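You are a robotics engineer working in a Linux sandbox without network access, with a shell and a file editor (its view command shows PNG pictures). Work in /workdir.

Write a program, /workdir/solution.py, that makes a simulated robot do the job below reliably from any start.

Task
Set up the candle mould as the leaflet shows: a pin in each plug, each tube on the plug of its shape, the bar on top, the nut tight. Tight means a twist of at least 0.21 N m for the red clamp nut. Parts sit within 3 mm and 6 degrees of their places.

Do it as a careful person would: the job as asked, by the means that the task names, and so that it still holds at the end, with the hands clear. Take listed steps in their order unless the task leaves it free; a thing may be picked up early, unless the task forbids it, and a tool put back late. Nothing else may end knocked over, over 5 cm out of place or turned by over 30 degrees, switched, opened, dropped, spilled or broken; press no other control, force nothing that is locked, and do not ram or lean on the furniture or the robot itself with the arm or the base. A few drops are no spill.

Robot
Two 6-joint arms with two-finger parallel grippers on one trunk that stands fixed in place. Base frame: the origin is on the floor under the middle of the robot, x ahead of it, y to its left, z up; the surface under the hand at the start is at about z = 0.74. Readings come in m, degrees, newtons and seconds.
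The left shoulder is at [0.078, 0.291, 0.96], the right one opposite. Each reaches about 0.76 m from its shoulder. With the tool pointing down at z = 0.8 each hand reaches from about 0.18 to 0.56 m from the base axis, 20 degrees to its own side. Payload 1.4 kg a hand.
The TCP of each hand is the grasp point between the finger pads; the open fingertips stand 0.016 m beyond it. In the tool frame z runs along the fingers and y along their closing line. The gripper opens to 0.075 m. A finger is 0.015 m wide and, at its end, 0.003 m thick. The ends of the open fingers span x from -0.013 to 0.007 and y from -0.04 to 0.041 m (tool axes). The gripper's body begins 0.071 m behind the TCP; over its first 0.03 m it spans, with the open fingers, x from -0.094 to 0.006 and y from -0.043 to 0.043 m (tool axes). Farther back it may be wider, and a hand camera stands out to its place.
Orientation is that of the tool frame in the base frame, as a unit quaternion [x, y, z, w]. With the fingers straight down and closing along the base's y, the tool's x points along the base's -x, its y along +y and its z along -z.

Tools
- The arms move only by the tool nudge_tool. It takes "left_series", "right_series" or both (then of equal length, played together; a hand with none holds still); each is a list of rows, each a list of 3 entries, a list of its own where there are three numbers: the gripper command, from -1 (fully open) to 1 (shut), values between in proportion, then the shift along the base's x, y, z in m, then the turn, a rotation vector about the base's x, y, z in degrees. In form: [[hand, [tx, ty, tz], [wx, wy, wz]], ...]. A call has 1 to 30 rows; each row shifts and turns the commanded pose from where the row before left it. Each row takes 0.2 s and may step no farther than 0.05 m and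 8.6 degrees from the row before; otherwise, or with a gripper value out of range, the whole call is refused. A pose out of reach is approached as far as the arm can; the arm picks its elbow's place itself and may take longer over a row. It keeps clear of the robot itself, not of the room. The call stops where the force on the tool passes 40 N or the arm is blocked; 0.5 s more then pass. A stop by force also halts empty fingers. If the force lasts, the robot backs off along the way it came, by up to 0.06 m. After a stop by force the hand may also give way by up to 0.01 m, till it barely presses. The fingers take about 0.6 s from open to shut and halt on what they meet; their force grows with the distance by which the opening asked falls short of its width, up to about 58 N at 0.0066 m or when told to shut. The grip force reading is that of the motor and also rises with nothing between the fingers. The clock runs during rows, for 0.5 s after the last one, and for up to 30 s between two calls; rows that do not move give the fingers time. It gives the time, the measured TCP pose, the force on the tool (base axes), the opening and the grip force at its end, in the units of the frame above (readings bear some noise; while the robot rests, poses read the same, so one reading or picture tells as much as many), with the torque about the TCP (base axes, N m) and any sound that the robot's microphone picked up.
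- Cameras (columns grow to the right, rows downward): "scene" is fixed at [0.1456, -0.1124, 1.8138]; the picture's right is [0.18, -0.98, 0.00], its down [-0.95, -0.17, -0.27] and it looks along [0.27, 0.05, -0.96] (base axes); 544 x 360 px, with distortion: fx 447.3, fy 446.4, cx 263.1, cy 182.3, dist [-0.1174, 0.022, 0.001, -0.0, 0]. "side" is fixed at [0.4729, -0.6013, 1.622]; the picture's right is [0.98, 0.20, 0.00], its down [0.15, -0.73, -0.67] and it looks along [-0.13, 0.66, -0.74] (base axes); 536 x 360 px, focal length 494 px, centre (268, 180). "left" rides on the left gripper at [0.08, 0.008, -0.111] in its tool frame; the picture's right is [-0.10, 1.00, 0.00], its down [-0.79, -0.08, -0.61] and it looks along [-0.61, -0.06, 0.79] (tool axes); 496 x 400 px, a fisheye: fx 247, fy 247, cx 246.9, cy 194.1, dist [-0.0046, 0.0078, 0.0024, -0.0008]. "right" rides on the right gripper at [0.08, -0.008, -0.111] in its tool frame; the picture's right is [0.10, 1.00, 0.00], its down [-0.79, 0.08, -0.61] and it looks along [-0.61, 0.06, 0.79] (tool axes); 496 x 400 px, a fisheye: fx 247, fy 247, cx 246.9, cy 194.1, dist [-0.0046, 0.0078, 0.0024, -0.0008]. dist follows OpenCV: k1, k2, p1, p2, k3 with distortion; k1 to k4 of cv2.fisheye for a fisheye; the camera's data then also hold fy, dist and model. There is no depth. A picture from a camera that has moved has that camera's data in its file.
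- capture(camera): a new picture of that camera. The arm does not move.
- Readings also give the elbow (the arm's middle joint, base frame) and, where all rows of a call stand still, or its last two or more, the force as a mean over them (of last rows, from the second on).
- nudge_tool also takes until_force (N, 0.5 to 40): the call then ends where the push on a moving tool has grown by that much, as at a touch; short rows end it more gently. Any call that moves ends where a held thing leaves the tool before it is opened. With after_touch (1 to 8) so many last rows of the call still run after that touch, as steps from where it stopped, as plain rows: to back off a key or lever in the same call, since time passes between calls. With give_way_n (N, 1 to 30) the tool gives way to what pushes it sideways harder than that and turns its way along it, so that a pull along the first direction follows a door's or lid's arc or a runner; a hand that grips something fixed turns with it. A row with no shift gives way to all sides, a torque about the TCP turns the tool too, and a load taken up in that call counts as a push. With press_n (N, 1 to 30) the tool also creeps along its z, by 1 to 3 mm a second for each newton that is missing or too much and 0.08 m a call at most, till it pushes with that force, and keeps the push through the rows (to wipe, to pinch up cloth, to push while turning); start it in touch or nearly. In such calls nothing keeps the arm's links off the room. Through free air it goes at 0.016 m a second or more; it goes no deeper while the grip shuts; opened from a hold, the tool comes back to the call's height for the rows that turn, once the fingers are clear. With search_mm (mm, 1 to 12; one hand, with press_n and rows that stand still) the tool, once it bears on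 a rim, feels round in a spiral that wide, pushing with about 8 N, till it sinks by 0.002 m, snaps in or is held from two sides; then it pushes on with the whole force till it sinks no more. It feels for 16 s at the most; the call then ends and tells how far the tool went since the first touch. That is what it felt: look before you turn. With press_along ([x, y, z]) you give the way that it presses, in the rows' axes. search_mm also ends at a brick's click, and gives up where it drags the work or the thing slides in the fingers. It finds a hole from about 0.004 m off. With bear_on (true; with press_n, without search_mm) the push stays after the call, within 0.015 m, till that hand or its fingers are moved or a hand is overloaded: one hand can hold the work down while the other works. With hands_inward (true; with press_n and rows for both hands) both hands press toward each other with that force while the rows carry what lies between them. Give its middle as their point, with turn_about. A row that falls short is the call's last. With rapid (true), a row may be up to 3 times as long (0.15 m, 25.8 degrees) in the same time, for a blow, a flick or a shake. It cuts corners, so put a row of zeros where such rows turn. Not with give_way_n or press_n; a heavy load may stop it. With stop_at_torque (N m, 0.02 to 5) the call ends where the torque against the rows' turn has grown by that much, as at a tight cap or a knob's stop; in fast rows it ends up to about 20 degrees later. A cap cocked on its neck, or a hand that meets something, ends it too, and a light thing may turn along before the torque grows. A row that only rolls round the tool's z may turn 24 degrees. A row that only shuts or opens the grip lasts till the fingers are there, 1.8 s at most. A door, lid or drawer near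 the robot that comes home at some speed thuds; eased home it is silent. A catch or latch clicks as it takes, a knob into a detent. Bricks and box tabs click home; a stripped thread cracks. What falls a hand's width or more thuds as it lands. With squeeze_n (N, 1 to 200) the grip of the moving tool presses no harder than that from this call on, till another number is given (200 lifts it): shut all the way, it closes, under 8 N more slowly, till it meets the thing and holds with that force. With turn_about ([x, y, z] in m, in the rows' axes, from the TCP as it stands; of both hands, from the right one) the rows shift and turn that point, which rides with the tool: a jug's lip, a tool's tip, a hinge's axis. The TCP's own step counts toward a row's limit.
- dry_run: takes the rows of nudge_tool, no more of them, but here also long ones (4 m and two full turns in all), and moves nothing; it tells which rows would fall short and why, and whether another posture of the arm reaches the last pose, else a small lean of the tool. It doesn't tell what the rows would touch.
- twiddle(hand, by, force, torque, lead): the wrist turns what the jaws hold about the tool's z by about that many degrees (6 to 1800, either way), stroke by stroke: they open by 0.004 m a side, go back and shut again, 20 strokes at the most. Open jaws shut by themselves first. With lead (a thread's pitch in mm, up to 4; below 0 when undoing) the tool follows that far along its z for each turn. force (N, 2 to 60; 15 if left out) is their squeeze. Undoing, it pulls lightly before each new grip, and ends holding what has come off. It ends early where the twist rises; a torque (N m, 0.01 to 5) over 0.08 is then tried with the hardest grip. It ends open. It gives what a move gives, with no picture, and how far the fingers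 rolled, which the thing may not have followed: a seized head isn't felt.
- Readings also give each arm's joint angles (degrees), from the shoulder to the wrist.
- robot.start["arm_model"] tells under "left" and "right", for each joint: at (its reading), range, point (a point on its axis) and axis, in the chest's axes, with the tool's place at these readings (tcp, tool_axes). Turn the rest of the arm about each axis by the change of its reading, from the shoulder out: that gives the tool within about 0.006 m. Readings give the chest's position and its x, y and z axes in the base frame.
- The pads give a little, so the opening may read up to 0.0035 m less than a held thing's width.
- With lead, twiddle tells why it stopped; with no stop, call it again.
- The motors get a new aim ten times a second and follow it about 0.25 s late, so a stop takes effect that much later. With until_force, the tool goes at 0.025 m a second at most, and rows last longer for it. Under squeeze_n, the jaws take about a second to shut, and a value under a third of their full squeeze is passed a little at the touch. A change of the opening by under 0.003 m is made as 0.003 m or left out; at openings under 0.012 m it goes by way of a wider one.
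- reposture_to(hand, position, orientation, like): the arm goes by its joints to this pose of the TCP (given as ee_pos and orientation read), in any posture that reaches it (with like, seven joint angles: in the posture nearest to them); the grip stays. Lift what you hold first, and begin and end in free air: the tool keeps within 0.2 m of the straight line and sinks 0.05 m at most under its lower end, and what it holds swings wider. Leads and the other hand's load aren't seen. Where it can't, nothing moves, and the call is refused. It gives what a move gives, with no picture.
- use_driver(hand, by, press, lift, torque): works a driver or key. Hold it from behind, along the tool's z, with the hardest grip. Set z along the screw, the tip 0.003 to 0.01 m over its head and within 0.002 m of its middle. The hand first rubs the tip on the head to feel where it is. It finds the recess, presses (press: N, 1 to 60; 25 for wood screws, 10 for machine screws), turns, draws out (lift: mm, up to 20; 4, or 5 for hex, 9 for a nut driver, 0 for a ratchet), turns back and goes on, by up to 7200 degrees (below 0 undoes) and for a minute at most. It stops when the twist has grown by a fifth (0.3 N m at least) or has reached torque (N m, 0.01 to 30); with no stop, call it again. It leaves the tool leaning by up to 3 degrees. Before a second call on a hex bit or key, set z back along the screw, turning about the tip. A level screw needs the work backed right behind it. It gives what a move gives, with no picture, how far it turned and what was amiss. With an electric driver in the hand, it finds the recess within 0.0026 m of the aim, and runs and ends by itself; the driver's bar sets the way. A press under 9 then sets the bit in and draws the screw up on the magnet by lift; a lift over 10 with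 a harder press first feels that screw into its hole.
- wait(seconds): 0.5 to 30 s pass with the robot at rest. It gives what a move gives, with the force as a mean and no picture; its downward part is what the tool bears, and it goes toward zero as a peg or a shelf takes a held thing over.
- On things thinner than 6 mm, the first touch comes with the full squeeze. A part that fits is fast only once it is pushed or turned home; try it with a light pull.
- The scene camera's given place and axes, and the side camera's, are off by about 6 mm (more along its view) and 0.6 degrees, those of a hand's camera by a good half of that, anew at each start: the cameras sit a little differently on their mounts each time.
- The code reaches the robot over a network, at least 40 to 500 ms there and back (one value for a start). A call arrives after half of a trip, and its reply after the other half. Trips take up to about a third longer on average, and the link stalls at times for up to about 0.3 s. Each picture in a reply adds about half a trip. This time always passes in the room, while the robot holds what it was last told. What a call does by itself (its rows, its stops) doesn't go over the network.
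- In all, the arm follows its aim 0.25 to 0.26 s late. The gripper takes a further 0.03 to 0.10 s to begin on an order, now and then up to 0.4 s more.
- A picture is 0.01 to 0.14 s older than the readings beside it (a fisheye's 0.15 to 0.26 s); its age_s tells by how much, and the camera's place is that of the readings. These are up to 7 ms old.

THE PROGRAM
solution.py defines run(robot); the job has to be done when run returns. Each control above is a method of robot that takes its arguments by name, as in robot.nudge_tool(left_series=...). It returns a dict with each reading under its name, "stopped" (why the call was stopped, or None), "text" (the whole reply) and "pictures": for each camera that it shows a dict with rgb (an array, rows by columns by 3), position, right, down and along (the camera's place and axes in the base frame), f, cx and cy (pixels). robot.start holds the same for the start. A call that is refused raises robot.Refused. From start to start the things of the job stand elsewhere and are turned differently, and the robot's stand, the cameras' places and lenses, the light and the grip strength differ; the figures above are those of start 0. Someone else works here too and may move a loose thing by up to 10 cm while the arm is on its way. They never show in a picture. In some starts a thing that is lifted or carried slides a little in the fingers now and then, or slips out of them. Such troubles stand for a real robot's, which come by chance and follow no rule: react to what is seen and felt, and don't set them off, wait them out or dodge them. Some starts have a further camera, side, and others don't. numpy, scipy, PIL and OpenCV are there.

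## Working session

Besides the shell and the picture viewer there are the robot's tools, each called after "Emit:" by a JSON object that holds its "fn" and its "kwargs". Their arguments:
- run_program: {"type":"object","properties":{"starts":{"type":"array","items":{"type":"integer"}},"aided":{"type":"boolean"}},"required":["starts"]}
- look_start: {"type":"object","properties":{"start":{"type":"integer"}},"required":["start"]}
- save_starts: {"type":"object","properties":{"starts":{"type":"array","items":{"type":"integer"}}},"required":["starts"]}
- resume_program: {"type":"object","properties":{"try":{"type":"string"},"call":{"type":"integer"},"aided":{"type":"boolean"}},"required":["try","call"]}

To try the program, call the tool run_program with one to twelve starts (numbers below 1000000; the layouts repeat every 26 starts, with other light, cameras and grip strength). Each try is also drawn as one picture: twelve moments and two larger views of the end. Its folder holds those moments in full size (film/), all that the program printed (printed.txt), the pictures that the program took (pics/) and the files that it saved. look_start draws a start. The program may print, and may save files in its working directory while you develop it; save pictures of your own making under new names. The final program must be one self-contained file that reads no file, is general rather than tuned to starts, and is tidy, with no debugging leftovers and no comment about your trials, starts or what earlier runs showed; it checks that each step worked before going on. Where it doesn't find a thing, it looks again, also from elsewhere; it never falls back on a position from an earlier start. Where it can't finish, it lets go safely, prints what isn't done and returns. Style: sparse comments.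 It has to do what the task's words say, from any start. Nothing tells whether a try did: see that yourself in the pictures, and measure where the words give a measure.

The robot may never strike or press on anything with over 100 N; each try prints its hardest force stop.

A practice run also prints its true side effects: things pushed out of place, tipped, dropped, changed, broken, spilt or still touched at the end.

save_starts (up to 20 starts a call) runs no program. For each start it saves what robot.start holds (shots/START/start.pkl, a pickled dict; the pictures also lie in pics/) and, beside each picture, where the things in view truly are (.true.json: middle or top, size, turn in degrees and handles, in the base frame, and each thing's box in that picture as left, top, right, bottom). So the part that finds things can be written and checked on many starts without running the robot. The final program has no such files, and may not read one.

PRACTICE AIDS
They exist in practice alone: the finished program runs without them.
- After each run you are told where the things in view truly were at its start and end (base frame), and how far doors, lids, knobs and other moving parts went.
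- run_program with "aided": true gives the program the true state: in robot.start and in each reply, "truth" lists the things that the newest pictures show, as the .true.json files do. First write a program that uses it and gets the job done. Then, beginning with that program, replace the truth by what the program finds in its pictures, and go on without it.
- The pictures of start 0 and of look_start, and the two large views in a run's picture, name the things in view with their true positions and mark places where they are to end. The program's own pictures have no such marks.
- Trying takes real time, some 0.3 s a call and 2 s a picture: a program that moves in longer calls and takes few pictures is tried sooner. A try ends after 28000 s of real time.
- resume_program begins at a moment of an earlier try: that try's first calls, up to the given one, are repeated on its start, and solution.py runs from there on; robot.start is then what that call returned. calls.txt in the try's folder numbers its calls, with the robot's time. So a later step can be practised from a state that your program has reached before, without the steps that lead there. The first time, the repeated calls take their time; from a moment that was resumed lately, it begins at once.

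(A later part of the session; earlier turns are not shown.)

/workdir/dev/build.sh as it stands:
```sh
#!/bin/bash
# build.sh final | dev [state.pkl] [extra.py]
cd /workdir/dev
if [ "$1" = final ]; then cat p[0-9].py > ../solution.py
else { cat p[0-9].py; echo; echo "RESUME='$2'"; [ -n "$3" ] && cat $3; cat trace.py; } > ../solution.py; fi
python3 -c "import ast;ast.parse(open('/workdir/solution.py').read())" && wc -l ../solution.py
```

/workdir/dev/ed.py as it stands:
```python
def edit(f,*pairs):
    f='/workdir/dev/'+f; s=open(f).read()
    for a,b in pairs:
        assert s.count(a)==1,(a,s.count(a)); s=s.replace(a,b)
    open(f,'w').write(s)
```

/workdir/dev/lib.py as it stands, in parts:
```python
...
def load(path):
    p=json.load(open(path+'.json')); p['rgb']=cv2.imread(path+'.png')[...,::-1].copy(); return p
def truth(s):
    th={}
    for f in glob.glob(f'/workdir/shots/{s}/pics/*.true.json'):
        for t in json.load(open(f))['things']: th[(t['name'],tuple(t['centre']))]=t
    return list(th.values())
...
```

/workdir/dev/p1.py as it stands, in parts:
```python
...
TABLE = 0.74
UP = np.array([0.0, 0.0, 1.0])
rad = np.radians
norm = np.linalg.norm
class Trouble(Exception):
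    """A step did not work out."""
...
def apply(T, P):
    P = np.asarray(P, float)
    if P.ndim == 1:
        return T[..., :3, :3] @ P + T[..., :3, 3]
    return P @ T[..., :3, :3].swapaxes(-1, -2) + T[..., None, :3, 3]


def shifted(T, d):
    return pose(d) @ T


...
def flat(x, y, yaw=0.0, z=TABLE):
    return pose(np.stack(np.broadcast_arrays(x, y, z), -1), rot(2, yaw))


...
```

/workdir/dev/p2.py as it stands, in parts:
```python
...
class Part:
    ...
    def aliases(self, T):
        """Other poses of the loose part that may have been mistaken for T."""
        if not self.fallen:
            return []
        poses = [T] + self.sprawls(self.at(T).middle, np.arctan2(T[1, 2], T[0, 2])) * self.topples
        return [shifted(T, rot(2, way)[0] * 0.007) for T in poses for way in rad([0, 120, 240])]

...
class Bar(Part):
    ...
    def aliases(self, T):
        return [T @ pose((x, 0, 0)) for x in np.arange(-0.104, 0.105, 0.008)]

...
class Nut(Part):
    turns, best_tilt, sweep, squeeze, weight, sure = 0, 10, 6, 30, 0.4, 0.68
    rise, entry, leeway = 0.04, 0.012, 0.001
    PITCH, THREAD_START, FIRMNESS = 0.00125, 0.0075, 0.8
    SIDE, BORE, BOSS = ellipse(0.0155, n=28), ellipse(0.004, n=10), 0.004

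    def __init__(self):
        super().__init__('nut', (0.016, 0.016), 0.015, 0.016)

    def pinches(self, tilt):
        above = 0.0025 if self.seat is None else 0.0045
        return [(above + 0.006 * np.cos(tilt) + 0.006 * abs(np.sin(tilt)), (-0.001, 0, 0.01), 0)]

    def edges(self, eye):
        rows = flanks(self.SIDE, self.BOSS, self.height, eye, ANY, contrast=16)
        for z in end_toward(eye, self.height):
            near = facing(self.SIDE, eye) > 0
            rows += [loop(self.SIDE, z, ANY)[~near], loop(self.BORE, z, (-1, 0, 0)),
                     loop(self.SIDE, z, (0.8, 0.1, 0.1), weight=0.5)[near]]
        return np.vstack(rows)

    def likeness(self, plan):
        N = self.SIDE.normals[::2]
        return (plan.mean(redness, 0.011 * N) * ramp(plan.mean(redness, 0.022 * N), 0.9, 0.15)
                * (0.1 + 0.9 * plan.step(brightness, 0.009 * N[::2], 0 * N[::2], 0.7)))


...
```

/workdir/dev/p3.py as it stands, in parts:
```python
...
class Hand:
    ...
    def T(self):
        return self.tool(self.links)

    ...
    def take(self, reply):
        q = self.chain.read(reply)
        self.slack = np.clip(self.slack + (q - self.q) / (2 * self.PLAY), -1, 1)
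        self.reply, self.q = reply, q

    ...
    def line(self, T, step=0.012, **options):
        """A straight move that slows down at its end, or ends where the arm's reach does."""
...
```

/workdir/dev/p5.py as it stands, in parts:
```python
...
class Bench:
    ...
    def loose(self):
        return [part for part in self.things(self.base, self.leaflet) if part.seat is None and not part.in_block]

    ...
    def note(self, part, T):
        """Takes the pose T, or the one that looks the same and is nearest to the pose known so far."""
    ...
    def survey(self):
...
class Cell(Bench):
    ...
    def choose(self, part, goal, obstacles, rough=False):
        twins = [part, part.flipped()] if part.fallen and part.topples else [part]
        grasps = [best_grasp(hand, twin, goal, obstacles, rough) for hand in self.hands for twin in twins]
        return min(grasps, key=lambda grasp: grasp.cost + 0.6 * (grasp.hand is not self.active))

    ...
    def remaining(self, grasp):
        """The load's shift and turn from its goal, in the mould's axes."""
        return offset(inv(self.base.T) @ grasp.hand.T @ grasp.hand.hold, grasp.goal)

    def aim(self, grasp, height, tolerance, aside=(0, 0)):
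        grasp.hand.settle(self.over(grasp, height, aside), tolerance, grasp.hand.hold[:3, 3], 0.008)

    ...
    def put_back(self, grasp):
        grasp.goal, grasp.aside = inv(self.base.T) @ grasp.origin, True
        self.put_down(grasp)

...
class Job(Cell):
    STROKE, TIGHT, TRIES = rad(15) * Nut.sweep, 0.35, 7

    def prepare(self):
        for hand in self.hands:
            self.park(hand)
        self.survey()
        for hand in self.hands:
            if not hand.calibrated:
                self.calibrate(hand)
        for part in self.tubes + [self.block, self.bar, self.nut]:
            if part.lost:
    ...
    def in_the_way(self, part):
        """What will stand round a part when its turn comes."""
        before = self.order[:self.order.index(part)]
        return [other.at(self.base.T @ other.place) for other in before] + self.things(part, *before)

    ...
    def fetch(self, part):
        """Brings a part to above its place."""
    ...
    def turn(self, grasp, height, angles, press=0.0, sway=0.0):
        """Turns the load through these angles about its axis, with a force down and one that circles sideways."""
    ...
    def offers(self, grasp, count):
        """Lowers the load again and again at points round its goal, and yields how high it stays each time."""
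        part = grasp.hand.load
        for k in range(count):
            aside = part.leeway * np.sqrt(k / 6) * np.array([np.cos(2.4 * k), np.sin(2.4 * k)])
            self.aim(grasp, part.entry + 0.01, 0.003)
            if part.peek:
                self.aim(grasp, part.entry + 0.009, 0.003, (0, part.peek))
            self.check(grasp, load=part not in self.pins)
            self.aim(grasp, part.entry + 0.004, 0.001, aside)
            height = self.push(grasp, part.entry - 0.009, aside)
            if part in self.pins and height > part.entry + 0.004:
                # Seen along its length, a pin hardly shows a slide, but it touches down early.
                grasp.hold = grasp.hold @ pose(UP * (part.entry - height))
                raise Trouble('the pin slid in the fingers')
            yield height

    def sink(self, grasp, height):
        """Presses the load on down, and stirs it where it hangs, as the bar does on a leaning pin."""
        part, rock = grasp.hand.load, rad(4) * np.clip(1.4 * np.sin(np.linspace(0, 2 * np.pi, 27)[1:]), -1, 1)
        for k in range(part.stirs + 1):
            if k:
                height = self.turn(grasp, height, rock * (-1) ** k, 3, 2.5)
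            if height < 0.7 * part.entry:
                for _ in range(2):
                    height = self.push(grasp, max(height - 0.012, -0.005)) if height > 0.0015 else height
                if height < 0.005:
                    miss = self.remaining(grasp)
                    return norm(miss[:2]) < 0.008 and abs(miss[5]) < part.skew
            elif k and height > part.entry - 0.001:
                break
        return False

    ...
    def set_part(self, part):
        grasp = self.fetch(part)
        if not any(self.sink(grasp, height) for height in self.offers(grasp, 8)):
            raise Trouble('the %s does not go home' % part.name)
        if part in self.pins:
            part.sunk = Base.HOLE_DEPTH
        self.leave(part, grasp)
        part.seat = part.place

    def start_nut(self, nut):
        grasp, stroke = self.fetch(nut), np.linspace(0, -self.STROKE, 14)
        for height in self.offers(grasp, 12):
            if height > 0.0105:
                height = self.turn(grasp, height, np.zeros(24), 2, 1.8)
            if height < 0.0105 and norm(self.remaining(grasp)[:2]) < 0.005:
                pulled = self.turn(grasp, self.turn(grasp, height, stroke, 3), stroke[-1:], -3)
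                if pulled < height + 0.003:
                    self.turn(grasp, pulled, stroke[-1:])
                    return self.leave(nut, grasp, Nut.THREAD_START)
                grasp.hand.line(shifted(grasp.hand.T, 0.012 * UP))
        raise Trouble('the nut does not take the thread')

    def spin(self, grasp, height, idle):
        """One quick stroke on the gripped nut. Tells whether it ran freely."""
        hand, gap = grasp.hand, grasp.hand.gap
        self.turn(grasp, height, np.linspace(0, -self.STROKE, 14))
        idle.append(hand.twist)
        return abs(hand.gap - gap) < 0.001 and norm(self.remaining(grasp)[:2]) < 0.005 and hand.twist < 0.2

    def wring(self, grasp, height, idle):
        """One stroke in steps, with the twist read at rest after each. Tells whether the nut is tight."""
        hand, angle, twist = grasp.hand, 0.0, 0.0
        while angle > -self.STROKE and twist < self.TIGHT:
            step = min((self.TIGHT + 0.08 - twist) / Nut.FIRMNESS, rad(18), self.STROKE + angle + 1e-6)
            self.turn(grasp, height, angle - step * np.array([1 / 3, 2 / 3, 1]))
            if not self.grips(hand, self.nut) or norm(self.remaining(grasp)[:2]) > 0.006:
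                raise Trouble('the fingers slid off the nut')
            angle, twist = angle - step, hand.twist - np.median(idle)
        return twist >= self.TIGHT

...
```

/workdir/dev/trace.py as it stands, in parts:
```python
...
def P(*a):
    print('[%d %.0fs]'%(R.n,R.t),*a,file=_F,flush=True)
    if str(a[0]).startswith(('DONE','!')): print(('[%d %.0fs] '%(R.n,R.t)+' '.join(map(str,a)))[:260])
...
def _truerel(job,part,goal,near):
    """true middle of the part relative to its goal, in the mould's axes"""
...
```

Emit:
{"fn": "resume_program", "kwargs": {"try": "028_start42", "call": 254, "aided": true}}

```text
start 42: the program ran to its end; ended at 832 s after 152 calls; force stops 0; side effects: mould nut is still touched; picture: runs/030_start42/film.png
truly, at the start (base frame, m): wick pin middle [0.382, -0.146, 0.793], turned -118.0 degrees; wick pin middle [0.414, -0.163, 0.793], turned -118.0 degrees; wick pin middle [0.446, -0.18, 0.793], turned -118.0 degrees; wick pin middle [0.478, -0.196, 0.793], turned -118.0 degrees; round mould tube middle [0.572, 0.169, 0.775], turned 96.0 degrees; square mould tube middle [0.523, 0.28, 0.775], turned 34.0 degrees; oval mould tube middle [0.32, 0.204, 0.775], turned 11.0 degrees; hexagonal mould tube middle [0.419, 0.238, 0.775], turned -161.0 degrees; wick bar middle [0.317, -0.073, 0.745], turned -94.0 degrees; red clamp nut middle [0.575, -0.014, 0.747], turned -160.0 degrees; candle mould base middle [0.48, 0.045, 0.796], turned -90.0 degrees; orange ring tile middle [0.349, -0.427, 0.754], turned -82.0 degrees; indigo ring tile middle [0.349, -0.515, 0.754], turned -82.0 degrees; green ring tile middle [0.349, -0.339, 0.754], turned -98.0 degrees; yellow ring tile middle [0.423, -0.427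, 0.754], turned -98.0 degrees; magenta ring tile middle [0.423, -0.515, 0.754], turned -98.0 degrees
truly, at the end (base frame, m): wick pin middle [0.481, 0.144, 0.805], turned -78.0 degrees; wick pin middle [0.481, 0.089, 0.805], turned -104.0 degrees; wick pin middle [0.481, 0.0, 0.805], turned -77.0 degrees; wick pin middle [0.481, -0.056, 0.805], turned -111.0 degrees; round mould tube middle [0.48, 0.145, 0.795], turned 21.0 degrees; square mould tube middle [0.48, 0.089, 0.795], turned -90.0 degrees; oval mould tube middle [0.48, 0.001, 0.795], turned -92.0 degrees; hexagonal mould tube middle [0.48, -0.055, 0.795], turned 150.0 degrees; wick bar middle [0.48, 0.044, 0.835], turned -90.0 degrees; red clamp nut middle [0.481, 0.044, 0.877], turned -97.0 degrees; candle mould base middle [0.48, 0.045, 0.796], turned -90.0 degrees; leaflet middle [0.711, 0.045, 0.873], turned -90.0 degrees; wick pin block middle [0.429, -0.171, 0.753], turned -117.0 degrees; indigo ring tile middle [0.349, -0.515, 0.754], turned -82.0 degrees; orange ring tile middle [0.349, -0.427, 0.754], turned -82.0 degrees; magenta ring tile middle [0.423, -0.515, 0.754], turned -98.0 degrees
[271 566s] ! compliance [ 2.3  4.2 -5.7]
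[405 831s] !  P 12/13(-4,-6) 12/13(-5,-5) 13/13(-3,-6) 12/12(-0,-0) 13/13(-4,-6) 13/13(-3,-7) 13/13(-4,-5) 13/13(-3,-6) 13/13(-4,-6)
[405 831s] !  Q 12/13(-2,-5) 8/8(0,0) 13/13(-3,-5) 8/8(1,-0) 12/12(-0,-0) 13/13(-3,-6) 13/13(-2,-5) 13/13(-4,-5) 8/8(1,0)
[405 831s] !  R 12/13(-3,-4) 8/8(0,0) 12/12(0,-1) 8/8(1,-0) 8/8(0,0) 13/13(-2,-5) 13/13(-3,-3) 13/13(-3,-5) 8/8(2,0)
[405 831s] ! trouble drill over
[405 831s] ! GIVE UP drill over
[406 831s] DONE pin 1.4/0/2 pin 1.0/0/2 pin 1.4/0/2 pin 1.4/0/2 squ 0.2/0/0 ova 0.2/178/0 rou 0.2/0/0 hex 0.2/0/0 bar 1.0/0/0 nut 29.7/0/2
```

```bash
cd /workdir/dev; cat > /tmp/e1.py <<'E'
from ed import edit
edit('p5.py',
("""        part = grasp.hand.load
        for k in range(count):
            aside = part.leeway * np.sqrt(k / 6) * np.array([np.cos(2.4 * k), np.sin(2.4 * k)])
""","""        part, upstream = grasp.hand.load, np.zeros(2)
        for k in range(count):
            aside = upstream + part.leeway * np.sqrt(k / 8) * np.array([np.cos(2.4 * k), np.sin(2.4 * k)])
"""),
("""                raise Trouble('the pin slid in the fingers')
            yield height
""","""                raise Trouble('the pin slid in the fingers')
            # Pressed on a rim, the load skids one way; from the other side it will skid over its place.
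            upstream = np.clip(0.25 * (aside - self.remaining(grasp)[:2]), -0.0017, 0.0017)
            yield height
"""),
("""        part, rock = grasp.hand.load, rad(4) * np.clip(1.4 * np.sin(np.linspace(0, 2 * np.pi, 27)[1:]), -1, 1)
""","""        part = grasp.hand.load
"""),
("height, rock * (-1) ** k, 3, 2.5)","height, rad(4) * self.ROCK * (-1) ** k, 3, 2.5)"),
("""    STROKE, TIGHT, TRIES = rad(15) * Nut.sweep, 0.35, 7
""","""    STROKE, TIGHT, TRIES = rad(15) * Nut.sweep, 0.35, 7
    ROCK = np.clip(1.4 * np.sin(np.linspace(0, 2 * np.pi, 27)[1:]), -1, 1)
"""),
("""            if height > 0.0105:
                height = self.turn(grasp, height, np.zeros(24), 2, 1.8)
            if height < 0.0105 and norm(self.remaining(grasp)[:2]) < 0.005:
                pulled = self.turn(grasp, self.turn(grasp, height, stroke, 3), stroke[-1:], -3)
                if pulled < height + 0.003:
""","""            if height > 0.0105 and self.stray(grasp) < 0.0025:
                height = self.turn(grasp, height, -rad(20) * np.abs(self.ROCK), 3.5)
            if height < 0.0105 and self.stray(grasp) < 0.005:
                pulled = self.turn(grasp, self.turn(grasp, height, stroke, 3), stroke[-1:], -3)
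                if pulled < Nut.THREAD_START + 0.0035:
"""),
("""    def aim(self, grasp""","""    def stray(self, grasp):
        return norm(self.remaining(grasp)[:2])

    def aim(self, grasp"""),
("""                    miss = self.remaining(grasp)
                    return norm(miss[:2]) < 0.008 and abs(miss[5]) < part.skew
""","""                    return self.stray(grasp) < 0.008 and abs(self.remaining(grasp)[5]) < part.skew
"""),
("norm(self.remaining(grasp)[:2]) < 0.005 and hand.twist","self.stray(grasp) < 0.005 and hand.twist"),
("or norm(self.remaining(grasp)[:2]) > 0.006","or self.stray(grasp) > 0.006"))
E
PYTHONPATH=. python3 /tmp/e1.py
cat > x_nut4.py <<'E'
def _th(job):
    t=_truerel(job,job.nut,job.grasp.goal,apply(job.grasp.hand.T@job.grasp.hand.hold,UP*.0075))
    return '%.0f'%t[0][2] if t else '?'
def start_nut(self,nut):
    grasp=self.fetch(nut); hand=grasp.hand
    for rep in range(7):
        o=[]
        for height in self.offers(grasp,12):
            o.append('%.0f/%s(%.0f)'%(height*1e3,_th(self),self.stray(grasp)*1e3))
            if height > 0.0105 and self.stray(grasp) < 0.0025:
                height = self.turn(grasp, height, -rad(20) * np.abs(self.ROCK), 3.5); o.append('R%.0f/%s(%.0f)'%(height*1e3,_th(self),self.stray(grasp)*1e3))
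            if height < 0.0105 and self.stray(grasp) < 0.005:
                o.append('pull %.1f'%(1e3*self.turn(grasp,height-.001,np.zeros(1),-3))); break
        P('! ',*o); hand.line(shifted(hand.T,.015*UP))
    raise Trouble('drill over')
Job.start_nut=start_nut; Job.TRIES=1; Job.give_up=lambda s:None
E
./build.sh dev /workdir/runs/028_start42/state10.pkl x_nut4.py
```

```text
2064 ../solution.py
```

Emit:
{"fn": "resume_program", "kwargs": {"try": "028_start42", "call": 254, "aided": true}}

```text
start 42: the program ran to its end; ended at 1033 s after 275 calls; force stops 0; side effects: mould nut is still touched; picture: runs/031_start42/film.png
truly, at the start (base frame, m): wick pin middle [0.382, -0.146, 0.793], turned -118.0 degrees; wick pin middle [0.414, -0.163, 0.793], turned -118.0 degrees; wick pin middle [0.446, -0.18, 0.793], turned -118.0 degrees; wick pin middle [0.478, -0.196, 0.793], turned -118.0 degrees; round mould tube middle [0.572, 0.169, 0.775], turned 96.0 degrees; square mould tube middle [0.523, 0.28, 0.775], turned 34.0 degrees; oval mould tube middle [0.32, 0.204, 0.775], turned 11.0 degrees; hexagonal mould tube middle [0.419, 0.238, 0.775], turned -161.0 degrees; wick bar middle [0.317, -0.073, 0.745], turned -94.0 degrees; red clamp nut middle [0.575, -0.014, 0.747], turned -160.0 degrees; candle mould base middle [0.48, 0.045, 0.796], turned -90.0 degrees; orange ring tile middle [0.349, -0.427, 0.754], turned -82.0 degrees; indigo ring tile middle [0.349, -0.515, 0.754], turned -82.0 degrees; green ring tile middle [0.349, -0.339, 0.754], turned -98.0 degrees; yellow ring tile middle [0.423, -0.427, 0.754], turned -98.0 degrees; magenta ring tile middle [0.423, -0.515, 0.754], turned -98.0 degrees
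truly, at the end (base frame, m): wick pin middle [0.481, 0.144, 0.805], turned -78.0 degrees; wick pin middle [0.481, 0.088, 0.805], turned -104.0 degrees; wick pin middle [0.48, 0.0, 0.805], turned -77.0 degrees; wick pin middle [0.48, -0.056, 0.805], turned -111.0 degrees; round mould tube middle [0.48, 0.145, 0.795], turned 21.0 degrees; square mould tube middle [0.48, 0.089, 0.795], turned -91.0 degrees; oval mould tube middle [0.48, 0.001, 0.795], turned -92.0 degrees; hexagonal mould tube middle [0.48, -0.055, 0.795], turned 150.0 degrees; wick bar middle [0.481, 0.045, 0.835], turned -90.0 degrees; red clamp nut middle [0.481, 0.045, 0.871], turned -117.0 degrees; candle mould base middle [0.48, 0.045, 0.796], turned -90.0 degrees; leaflet middle [0.711, 0.045, 0.873], turned -90.0 degrees; wick pin block middle [0.429, -0.171, 0.753], turned -117.0 degrees; indigo ring tile middle [0.349, -0.515, 0.754], turned -82.0 degrees; orange ring tile middle [0.349, -0.427, 0.754], turned -82.0 degrees; magenta ring tile middle [0.423, -0.515, 0.754], turned -98.0 degrees
[281 583s] !  10/10(1) pull 9.8
[291 604s] !  12/12(2) R7/8(4) pull 8.8
[362 732s] !  13/13(6) 13/13(6) 13/13(6) 13/13(4) 13/13(6) 13/13(5) 13/13(5) 13/13(5) 14/13(6) 13/13(5) 13/13(7) 13/13(4)
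[434 862s] !  13/13(6) 14/13(6) 13/13(5) 13/13(5) 13/13(5) 13/13(5) 13/13(5) 13/13(6) 13/13(5) 13/13(6) 13/13(4) 13/13(5)
[501 984s] !  13/13(7) 14/13(6) 13/13(5) 13/13(5) 13/13(6) 13/13(6) 13/13(4) 13/13(6) 13/13(6) 13/13(4) 13/13(7) 8/8(1) pull 19.1
[513 1005s] !  12/13(7) 8/8(0) pull 9.7
[527 1030s] !  13/13(7) 8/8(1) pull 9.8
[528 1033s] ! trouble drill over
[528 1033s] ! GIVE UP drill over
[529 1033s] DONE pin 1.4/0/2 pin 1.4/0/2 pin 1.0/0/2 pin 1.0/0/1 squ 0.2/89/0 ova 0.2/178/0 rou 0.2/0/0 hex 0.2/0/0 bar 1.0/0/0 nut 23.7/0/0
```

```bash
cd /workdir; grep -E "check|push" runs/031_start42/trace.txt | sed -E 's/gap 30.. //; s/ F .*//' | awk '/check/{c=$0; sub(/.*hold/,"",c)} /push/{p=$0; sub(/push to 3.0/,"",p); print p, c}' | cut -c1-140 | awk 'NR<4||NR%3==0||NR>36'
```

```text
[280 581s]   [-0.2 -0.8  9.9 -0.3  0.2  0.1]  [ 2.2  0.1  0.4  0.3  0.  -0.2] err [-0.3 -0.2  0.4] (-10.0, 1)
[288 595s]   [-0.8 -1.6 11.7 -0.7  0.5  0. ]  [ 2.4  0.1  0.3  0.1 -0.2 -0.1] err [ 0.  -0.2 -0.3] (-10.0, 0)
[296 613s]   [-2.7 -5.3 12.8 -1.6  0.9  0.1]  [ 1.3  0.2  0.3  0.2 -0.7 -0.2] err [0.6 2.3 0.7] (-23.0, 1)
[316 650s]   [-2.5 -3.3 12.8 -1.5  1.   0. ]  [ 1.3  0.2  0.3  0.1 -0.7 -0.1] err [0.6 2.4 1. ] (-23.0, 0)
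[334 682s]   [-2.9 -3.8 13.2 -1.8  0.9 -0.1]  [ 1.3  0.1  0.3  0.1 -0.6 -0.1] err [1.2 2.3 0.3] (-23.0, 0)
[352 714s]   [-3.7 -3.5 13.2 -1.7  1.   0.1]  [ 1.1  0.1  0.5  0.1 -0.5 -0.1] err [0.5 1.7 0.4] (-23.0, 0)
[369 745s]   [-2.7 -5.6 12.8 -1.3  0.9  0.4]  [ 1.3  0.1  0.4  0.1 -0.4 -0. ] err [1.1 1.8 0.3] (-24.0, 0)
[384 772s]   [-2.2 -4.6 13.  -1.6  1.   0. ]  [ 1.3  0.1  0.4  0.  -0.4 -0. ] err [0.5 2.  0.8] (-24.0, 0)
[402 804s]   [-3.6 -3.6 13.  -1.7  1.  -0. ]  [ 1.3  0.1  0.4  0.  -0.4 -0. ] err [0.4 1.7 0.3] (-23.0, 0)
[422 841s]   [-4.  -4.3 13.  -1.6  1.1  0.1]  [ 1.1  0.1  0.6  0.  -0.3 -0. ] err [0.7 2.  0.1] (-24.0, 0)
[440 873s]   [-3.9 -5.9 12.9 -1.8  1.1  0. ]  [ 1.   0.1  0.7 -0.  -0.1  0. ] err [0.5 1.5 0.3] (-24.0, 0)
[454 898s]   [-2.8 -3.5 13.1 -1.7  1.1 -0.1]  [ 1.3  0.1  0.3 -0.  -0.   0. ] err [0.4 2.4 1. ] (-24.0, 0)
[470 927s]   [-2.3 -3.7 13.  -1.7  1.2  0.1]  [ 1.2  0.   0.3 -0.1  0.   0.1] err [0.4 2.3 0.3] (-24.0, 0)
[488 960s]   [-3.  -3.3 12.6 -1.7  1.   0. ]  [ 1.   0.2  0.8 -0.3  1.7  0.3] err [0.6 1.3 0.1] (-26.0, 0)
[495 973s]   [-3.4 -5.6 12.8 -1.7  1.1 -0. ]  [ 1.1  0.1  0.7 -0.3  1.7  0.3] err [0.6 1.1 0.3] (-27.0, 0)
[500 982s]   [ 0.4  1.2  8.4 -0.5  0.3  0. ]  [ 1.3  0.1  0.4 -0.3  1.8  0.3] err [0.5 1.7 0.2] (-26.0, 0)
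[507 994s]   [-3.4 -5.7 12.3 -1.5  1.   0.2]  [ 0.9  0.2  1.  -0.2  2.3  0.2] err [ 0.7  1.2 -0.1] (-27.0, 0)
[512 1003s]   [ 0.3  0.2  8.  -0.7  0.3  0.3]  [ 0.8  0.2  1.1 -0.2  2.4  0.2] err [0.2 0.8 0.4] (-27.0, 0)
[519 1016s]   [-4.2 -5.4 12.8 -1.7  1.  -0.1]  [ 1.2  0.1  0.5 -0.2  3.   0.2] err [0.9 1.7 0.4] (-27.0, 0)
[526 1029s]   [-0.   1.3  8.1 -0.2  0.3  0. ]  [ 1.   0.1  0.8 -0.2  3.1  0.2] err [0.  1.3 0.2] (-27.0, 0)
```

```bash
cd /workdir/dev; cat > /tmp/e1.py <<'E'
from ed import edit
edit('p5.py',
("np.clip(0.25 * (aside - self.remaining(grasp)[:2]), -0.0017, 0.0017)\n            yield height\n",
"""np.clip(0.45 * (aside - self.remaining(grasp)[:2]), -0.003, 0.003)
            yield height
        if grasp.origin[2, 3] < TABLE + 0.005:
            self.aim(grasp, part.rise, 0.005)
            self.put_back(grasp)
        raise Trouble('the %s does not go home' % part.name)
"""),
('''        """Lowers the load again and again at points round its goal, and yields how high it stays each time."""''',
'''        """Lowers the load again and again at points round its goal, and yields how high it stays each time.

        If none of the tries is taken up, the load goes back to the table for a fresh grip.
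        """'''),
("""        if not any(self.sink(grasp, height) for height in self.offers(grasp, 8)):
            raise Trouble('the %s does not go home' % part.name)
""","""        for height in self.offers(grasp, 8):
            if self.sink(grasp, height):
                break
"""),
("""        raise Trouble('the nut does not take the thread')
""",""))
edit('p2.py',("rise, entry, leeway = 0.04, 0.012, 0.001","rise, entry, leeway = 0.04, 0.012, 0.0015"))
E
PYTHONPATH=. python3 /tmp/e1.py; ./build.sh dev /workdir/runs/028_start42/state10.pkl x_nut4.py
```

```text
2071 ../solution.py
```

Emit:
{"fn": "resume_program", "kwargs": {"try": "028_start42", "call": 254, "aided": true}}

```text
start 42: the program ran to its end; ended at 652 s after 66 calls; force stops 0; side effects: mould nut is still touched; picture: runs/032_start42/film.png
truly, at the start (base frame, m): wick pin middle [0.382, -0.146, 0.793], turned -118.0 degrees; wick pin middle [0.414, -0.163, 0.793], turned -118.0 degrees; wick pin middle [0.446, -0.18, 0.793], turned -118.0 degrees; wick pin middle [0.478, -0.196, 0.793], turned -118.0 degrees; round mould tube middle [0.572, 0.169, 0.775], turned 96.0 degrees; square mould tube middle [0.523, 0.28, 0.775], turned 34.0 degrees; oval mould tube middle [0.32, 0.204, 0.775], turned 11.0 degrees; hexagonal mould tube middle [0.419, 0.238, 0.775], turned -161.0 degrees; wick bar middle [0.317, -0.073, 0.745], turned -94.0 degrees; red clamp nut middle [0.575, -0.014, 0.747], turned -160.0 degrees; candle mould base middle [0.48, 0.045, 0.796], turned -90.0 degrees; orange ring tile middle [0.349, -0.427, 0.754], turned -82.0 degrees; indigo ring tile middle [0.349, -0.515, 0.754], turned -82.0 degrees; green ring tile middle [0.349, -0.339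, 0.754], turned -98.0 degrees; yellow ring tile middle [0.423, -0.427, 0.754], turned -98.0 degrees; magenta ring tile middle [0.423, -0.515, 0.754], turned -98.0 degrees
truly, at the end (base frame, m): wick pin middle [0.481, 0.144, 0.805], turned -78.0 degrees; wick pin middle [0.48, 0.089, 0.805], turned -103.0 degrees; wick pin middle [0.48, 0.0, 0.805], turned -77.0 degrees; wick pin middle [0.479, -0.056, 0.805], turned -111.0 degrees; round mould tube middle [0.48, 0.145, 0.795], turned 21.0 degrees; square mould tube middle [0.48, 0.089, 0.795], turned -91.0 degrees; oval mould tube middle [0.48, 0.001, 0.795], turned -92.0 degrees; hexagonal mould tube middle [0.48, -0.055, 0.795], turned 150.0 degrees; wick bar middle [0.48, 0.044, 0.835], turned -90.0 degrees; red clamp nut middle [0.48, 0.044, 0.873], turned -99.0 degrees; candle mould base middle [0.48, 0.045, 0.796], turned -90.0 degrees; leaflet middle [0.711, 0.045, 0.873], turned -90.0 degrees; wick pin block middle [0.429, -0.171, 0.753], turned -117.0 degrees; indigo ring tile middle [0.349, -0.515, 0.754], turned -82.0 degrees; orange ring tile middle [0.349, -0.427, 0.754], turned -82.0 degrees; magenta ring tile middle [0.423, -0.515, 0.754], turned -98.0 degrees
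[279 581s] !  7/8(1) pull 8.2
[287 595s] !  7/8(2) pull 8.6
[293 605s] !  8/8(2) pull 9.0
[299 616s] !  8/8(2) pull 8.5
[306 628s] !  7/8(1) pull 10.0
[312 639s] !  8/8(1) pull 9.3
[318 650s] !  8/8(1) pull 11.7
[319 652s] ! trouble drill over
[319 652s] ! GIVE UP drill over
[320 652s] DONE pin 1.4/0/2 pin 0.2/0/1 pin 1.0/0/2 pin 1.4/0/1 squ 0.2/89/0 ova 0.2/178/0 rou 0.2/0/0 hex 0.2/0/0 bar 1.0/0/0 nut 25.7/0/1
```

```bash
cd /workdir; for d in runs/028_*; do n=$(awk '/tighten/{f=1} f' $d/trace.txt | grep -c "gap 0.0 ->"); [ $n -gt 0 ] && echo "${d:5} strokes $n last: $(awk '/tighten/{f=1} f' $d/trace.txt | grep 'turn at' | tail -n 4 | sed -E 's/.* ([-0-9.]+) *\] F.*Tz (.*)/\1:\2/' | tr '\n' ' ')"; done; cd dev; python3 - <<'E'
from rp import *
for run in ('028_start28','028_start34','028_start41','028_start45'):
    d='/workdir/runs/'+run; log,_=pickle.load(open(d+'/log.pkl','rb')); n0=pickle.load(open(d+'/state11.pkl','rb'))['n']
    o=[]
    for n,k,r in log[n0-8:]:
        t=[t for t in r.get('truth',[]) if 'clamp nut' in t['name']]
        if t and (not o or abs((o[-1][1]-t[0]['yaw']+180)%360-180)>25): o.append((round(t[0]['centre'][2]*1e3-847),int(t[0]['yaw'])))
    print(run,' '.join('%d'%a[0] for a in o))
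E
```

```text
028_start27 strokes 24 last: -89.8:0.08 -0.2:-0.07 -16.7:0.24 -33.2:0.43 
028_start28 strokes 24 last: -17.9:0.08 -35.2:0.22 -52.2:0.37 -60.4:0.51 
028_start31 strokes 24 last: -89.6:0.13 0.:-0.04 -16.2:0.35 -26.9:0.51 
028_start32 strokes 24 last: -89.6:0.16 0.1:-0.06 -16.:0.27 -30.4:0.54 
028_start34 strokes 24 last: -0.:0.02 -17.3:0.11 -34.6:0.33 -45.4:0.42 
028_start40 strokes 24 last: -89.:0.13 -0.1:-0.07 -16.2:0.36 -26.:0.55 
028_start41 strokes 24 last: -89.8:0.14 -0.1:-0.05 -17.1:0.29 -30.7:0.42 
028_start42 strokes 24 last: -0.:-0.06 -17.4:0.14 -34.7:0.24 -49.8:0.41 
028_start44 strokes 24 last: -89.:0.1 -0.:-0.04 -16.6:0.25 -33.4:0.47 
028_start45 strokes 24 last: -89.2:0.19 -0.1:0.01 -16.8:0.3 -30.8:0.6 
028_start28 15 8 7 7 7 6 6 6 5 5 5 5 4 4 4 3 3 3 2 2 2 1 1 1 1 1 1 1 1 0 0
028_start34 16 8 7 7 7 6 6 6 6 6 6 6 5 5 5 5 5 5 5 5 4 4 4 4 4 4 4 4 3 3 3 3 3 3 3 3 2 2 2 2 2 2 2 2 1 1 1 1 1 1 1 1 0
028_start41 15 8 7 7 7 6 6 6 5 5 5 5 4 4 4 3 3 3 2 2 2 2 1 1 1 1 1 1 1 1 0 0
028_start45 8 8 7 7 7 6 6 6 5 5 5 5 4 4 4 3 3 3 2 2 2 2 1 1 1 1 1 1 1 1 0 0
```

```bash
cd /workdir/dev; grep -l "survey" *.py; cat g2.py | head -30; cat t7.py | head -40
```

```text
p5.py
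t5.py
t7.py
v4.py
v5.py
from show import *
log,_=loadlog('027_start7'); job=state('/workdir/runs/027_start7/state3.pkl'); 
for h in job.hands: h.take([r for n,k,r in log[:236] if n=='nudge_tool'][-1])
p=log[236][2]['pictures']['scene']
class Rb:
    def capture(s,camera): return dict(pictures={camera:p})
job.robot=Rb(); v=job.scene(); part=job.tubes[0]; part.fallen=True; job.nut.T=flat(.535,-.012)
job.ends=(); mid=np.array([.564,.079]); ims=[]
b=[x for _,_,r in log for x in r.get('truth',[]) if 'mould base' in x['name']][0]; off=np.r_[job.base.T[:2,3]-b['centre'][:2],0]
for score,T in job.guesses(v,part,mid,.16):
    f=search(job.unhidden(v,part,T),part,T,part.blur(T),600,2); m=part.at(f.T).middle
    print('%.2f q %.2f m %.0f'%(score,f.quality,f.merit),(part.at(T).middle-off).round(3),(m-off).round(3),'%.0f'%np.degrees(lean_of(f.T)))
    if norm(m-off-(.591,.006,.763))<.02: ims.append(draw(v,[(overlay(v,part,T),(0,0,255)),(overlay(v,part,f.T),(0,255,0))],5,(*v.project(m),60,60)))
ims.append(draw(v,[],5,(*v.project(np.array([.591,.006,.763])),60,60)))
sheet(ims,4)
"""offline: cost of pinching seated pins with various sweeps"""
from lib import *
from multiprocessing import Pool
cv2.setNumThreads(1)
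class R:
    def capture(s,camera): return s.start
def one(s):
    r=R(); r.start=pickle.load(open(f'../shots/{s}/start.pkl','rb')); j=Job(r); th=truth(s); j.survey()
    for t in th:
        for p in j.tubes+[j.bar,j.nut]:
            if p.name.split()[0] in t['name'] and (p.T is None or norm(p.T[:2,3]-t['centre'][:2])>.03): j.note(p,flat(*t['centre'][:2],rad(t['yaw'])))
    j.park=lambda h:None; j.calibrate=lambda h:None; j.survey=lambda:None; j.prepare()
    for part in j.order[:8]: part.seat=part.place; part.in_block=False; part.T=j.base.T@part.place
    out=f'{s:2d} '
    for pin in sorted(j.pins,key=lambda p:p.place[0,3]):
        out+=' |'
        for sw in (6,4):
            pin.sweep=sw; g=j.choose(pin,pin.T,j.things(pin)); out+=' %s%.1f/%.0f'%(g.hand.side[0].upper(),g.cost,np.degrees(np.arccos(-g.G[2,2])))
    return out
with Pool(2) as p:
    for r in p.imap(one,[int(a) for a in sys.argv[1:]] or range(26)): print(r,flush=True)
```

```bash
cd /workdir/dev; cat > t8.py <<'E'
"""offline: survey errors and grasp costs in turn"""
from lib import *
from multiprocessing import Pool
cv2.setNumThreads(1)
class R:
    def capture(s,camera): return s.start
def one(s):
    r=R(); r.start=pickle.load(open(f'../shots/{s}/start.pkl','rb')); j=Job(r); th=truth(s); j.survey(); out=f'{s:2d} '
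    b=[t for t in th if 'mould base' in t['name']][0]; off=j.base.T[:2,3]-b['centre'][:2]
    for t in th:
        for p in j.tubes+[j.bar,j.nut,j.block]:
            if (p.name.split()[0] in t['name'] and p is not j.block and 'block' not in t['name'] and 'tile' not in t['name'] and ('mould' in t['name'] or 'wick' in t['name'] or 'clamp' in t['name'])) or (p is j.block and 'pin block' in t['name']):
                e=None if p.T is None else norm(p.T[:2,3]-off-t['centre'][:2])
                if p is j.block: out+='block %s '%('--' if e is None else '%.0f'%(e*1e3))
                if e is None or e>.02: j.note(p,flat(*t['centre'][:2],rad(t['yaw']+90*(p is j.block)))); out+='' if p is j.block else '(%s)'%p.name[:3]
    j.park=lambda h:None; j.calibrate=lambda h:None; j.survey=lambda:None
    for p in j.parts: p.lost=False
    j.prepare()
    for part in j.order:
        g=j.choose(part,j.base.T@part.place,j.in_the_way(part)); out+=' %s%.0f'%(g.hand.side[0].upper(),min(g.cost,99))
    return out
with Pool(2) as p:
    for r in p.imap(one,[int(a) for a in sys.argv[1:]] or range(26)): print(r,flush=True)
E
time python3 t8.py
```

```text
 0 (squ)(hex) R1 R1 L2 L1 L2 L3 L2 L2 L3 L4
 1 (ova) R1 R1 R1 R1 L2 R3 L2 L5 R3 R3multiprocessing.pool.RemoteTraceback: 
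"""
Traceback (most recent call last):
  File "/workdir/dev/t8.py", line 9, in one
    b=[t for t in th if 'mould base' in t['name']][0]; off=j.base.T[:2,3]-b['centre'][:2]
      ~~~~~~~~~~~~~~~~~~~~~~~~~~~~~~~~~~~~~~~~~~~~^^^
IndexError: list index out of range
"""

The above exception was the direct cause of the following exception:

Traceback (most recent call last):
  File "/workdir/dev/t8.py", line 23, in <module>
    for r in p.imap(one,[int(a) for a in sys.argv[1:]] or range(26)): print(r,flush=True)
             ~~~~~~^^^^^^^^^^^^^^^^^^^^^^^^^^^^^^^^^^^^^^^^^^^^^^^^^
IndexError: list index out of range

real	0m13.955s
user	0m26.999s
sys	0m0.484s
```

```bash
cd /workdir/dev; cat > t8.py <<'E'
"""offline: survey errors and grasp costs in turn, on the survey pictures of earlier runs"""
from lib import *
from multiprocessing import Pool
cv2.setNumThreads(1)
class R:
    def capture(s,camera): return s.pic
def one(d):
    log,_=pickle.load(open(d+'/log.pkl','rb')); r=R(); r.start=log[0][2]
    if log[1][0]!='nudge_tool' or 'arm_model' not in r.start: return None
    for p in r.start['pictures'].values(): p['rgb']=cv2.imdecode(p['rgb'],1)
    k=[i for i,l in enumerate(log[:12]) if l[0]=='capture' and l[1]['camera']=='scene']
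    if not k or 'truth' not in log[k[0]][2]: return None
    k=k[0]; r.pic=log[k][2]; r.pic['pictures']['scene']['rgb']=cv2.imdecode(r.pic['pictures']['scene']['rgb'],1)
    j=Job(r); th=r.pic['truth']
    for h in j.hands: h.take(log[k-1][2])
    del log
    j.survey(); out='%s '%d[14:]
    b=[t for t in th if 'mould base' in t['name']][0]; off=j.base.T[:2,3]-b['centre'][:2]
    for p,nm in zip(j.tubes+[j.bar,j.nut,j.block],('round mould','square mould','oval mould','hexagonal mould','wick bar','clamp nut','pin block')):
        for t in th:
            if nm in t['name']:
                e=None if p.T is None else norm(p.T[:2,3]-off-t['centre'][:2])
                if p is j.block: out+='block %s '%('--' if e is None else '%.0f'%(e*1e3))
                elif e is None or e>.012: out+='(%s)'%p.name[:3]
    if any(p.lost for p in j.loose()) or j.block.T is None: return out+' lost'
    j.park=lambda h:None; j.calibrate=lambda h:None; j.survey=lambda:None; j.find=lambda p:None
    j.prepare()
    for part in j.order:
        if part.T is None: continue
        g=j.choose(part,j.base.T@part.place,j.in_the_way(part)); out+=' %s%.0f'%(g.hand.side[0].upper(),min(g.cost,99))
    return out
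ds={}
for d in sorted(glob.glob('/workdir/runs/0[12]*')):
    if os.path.exists(d+'/state0.pkl') and os.path.exists(d+'/log.pkl'): ds[int(d.split('start')[1])%26]=d
with Pool(2) as p:
    for r in p.imap(one,[ds[k] for k in sorted(ds)]): print(r,flush=True)
E
time python3 t8.py
```

```text
multiprocessing.pool.RemoteTraceback: 
"""
Traceback (most recent call last):
  File "/workdir/dev/t8.py", line 18, in one
    b=[t for t in th if 'mould base' in t['name']][0]; off=j.base.T[:2,3]-b['centre'][:2]
      ~~~~~~~~~~~~~~~~~~~~~~~~~~~~~~~~~~~~~~~~~~~~^^^
IndexError: list index out of range
"""

The above exception was the direct cause of the following exception:

Traceback (most recent call last):
  File "/workdir/dev/t8.py", line 36, in <module>
    for r in p.imap(one,[ds[k] for k in sorted(ds)]): print(r,flush=True)
             ~~~~~~^^^^^^^^^^^^^^^^^^^^^^^^^^^^^^^^^
IndexError: list index out of range

real	0m5.707s
user	0m10.857s
sys	0m0.256s
```

```bash
cd /workdir/dev; sed -i "s/    b=\[t for t in th if 'mould base' in t\['name'\]\]\[0\]; off=.*/    b=[t for t in th if 'mould base' in t['name']]; off=j.base.T[:2,3]-b[0]['centre'][:2] if b else 0/" t8.py; time python3 t8.py 2>&1 | tail -30
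```

```text
026_start0 (squ)(hex) R1 R1 L2 L1 L2 L3 L2 L2 L3 L4
028_start27  R1 R1 R1 R1 L2 R2 L2 L5 R3 R3
028_start28  R1 R1 L2 L2 L3 L6 L2 L4 L4 R6
027_start3  R1 R1 R2 R2 L4 R5 L2 R3 R4 R4
028_start30  L2 L2 L1 R1 L99 R3 L6 L4 R7 L99
028_start31 (ova)(hex)(bar) L1 L2 R1 R1 L2 L3 L2 L3 L3 R4
028_start32 (rou)(squ)(ova)(hex)(bar)(nut) R1 R1 R2 L2 L2 L3 L2 L2 L3 L3
027_start7  L2 R2 R1 R1 L2 L8 L2 L3 L3 R5
028_start34  L2 R2 R1 R1 L2 L3 L2 R2 R4 R3
025_start9  L1 L2 R1 R1 L2 L3 L2 R2 L3 R4
024_start10  L2 R2 R1 R1 L3 L99 L2 R3 R5 L99
025_start11 (rou)(squ)(ova)(hex)(bar)(nut) R1 R1 L2 R2 L2 L3 L2 R4 L3 L3
024_start12  R1 R1 L2 L2 L2 L2 L2 L2 L3 L4
028_start39 (rou)(ova)(hex) R1 R2 L2 R2 L2 L5 L2 L3 L4 L4
028_start40 (nut) R1 R1 R2 R2 L4 L4 L2 R2 L6 R5
028_start41  R2 R2 R1 R1 L2 L4 L2 L3 L3 L4
028_start42  L1 L1 R1 R1 L2 L3 L2 L3 L3 R5
028_start44  L1 L1 L2 L2 L99 L2 L2 L2 L3 L3
028_start45  L2 L2 R2 R1 L99 L3 L6 L5 R5 R5
real	1m22.441s
user	2m36.204s
sys	0m1.079s
```

```bash
cd /workdir/dev; ./build.sh dev
```

```text
2055 ../solution.py
```

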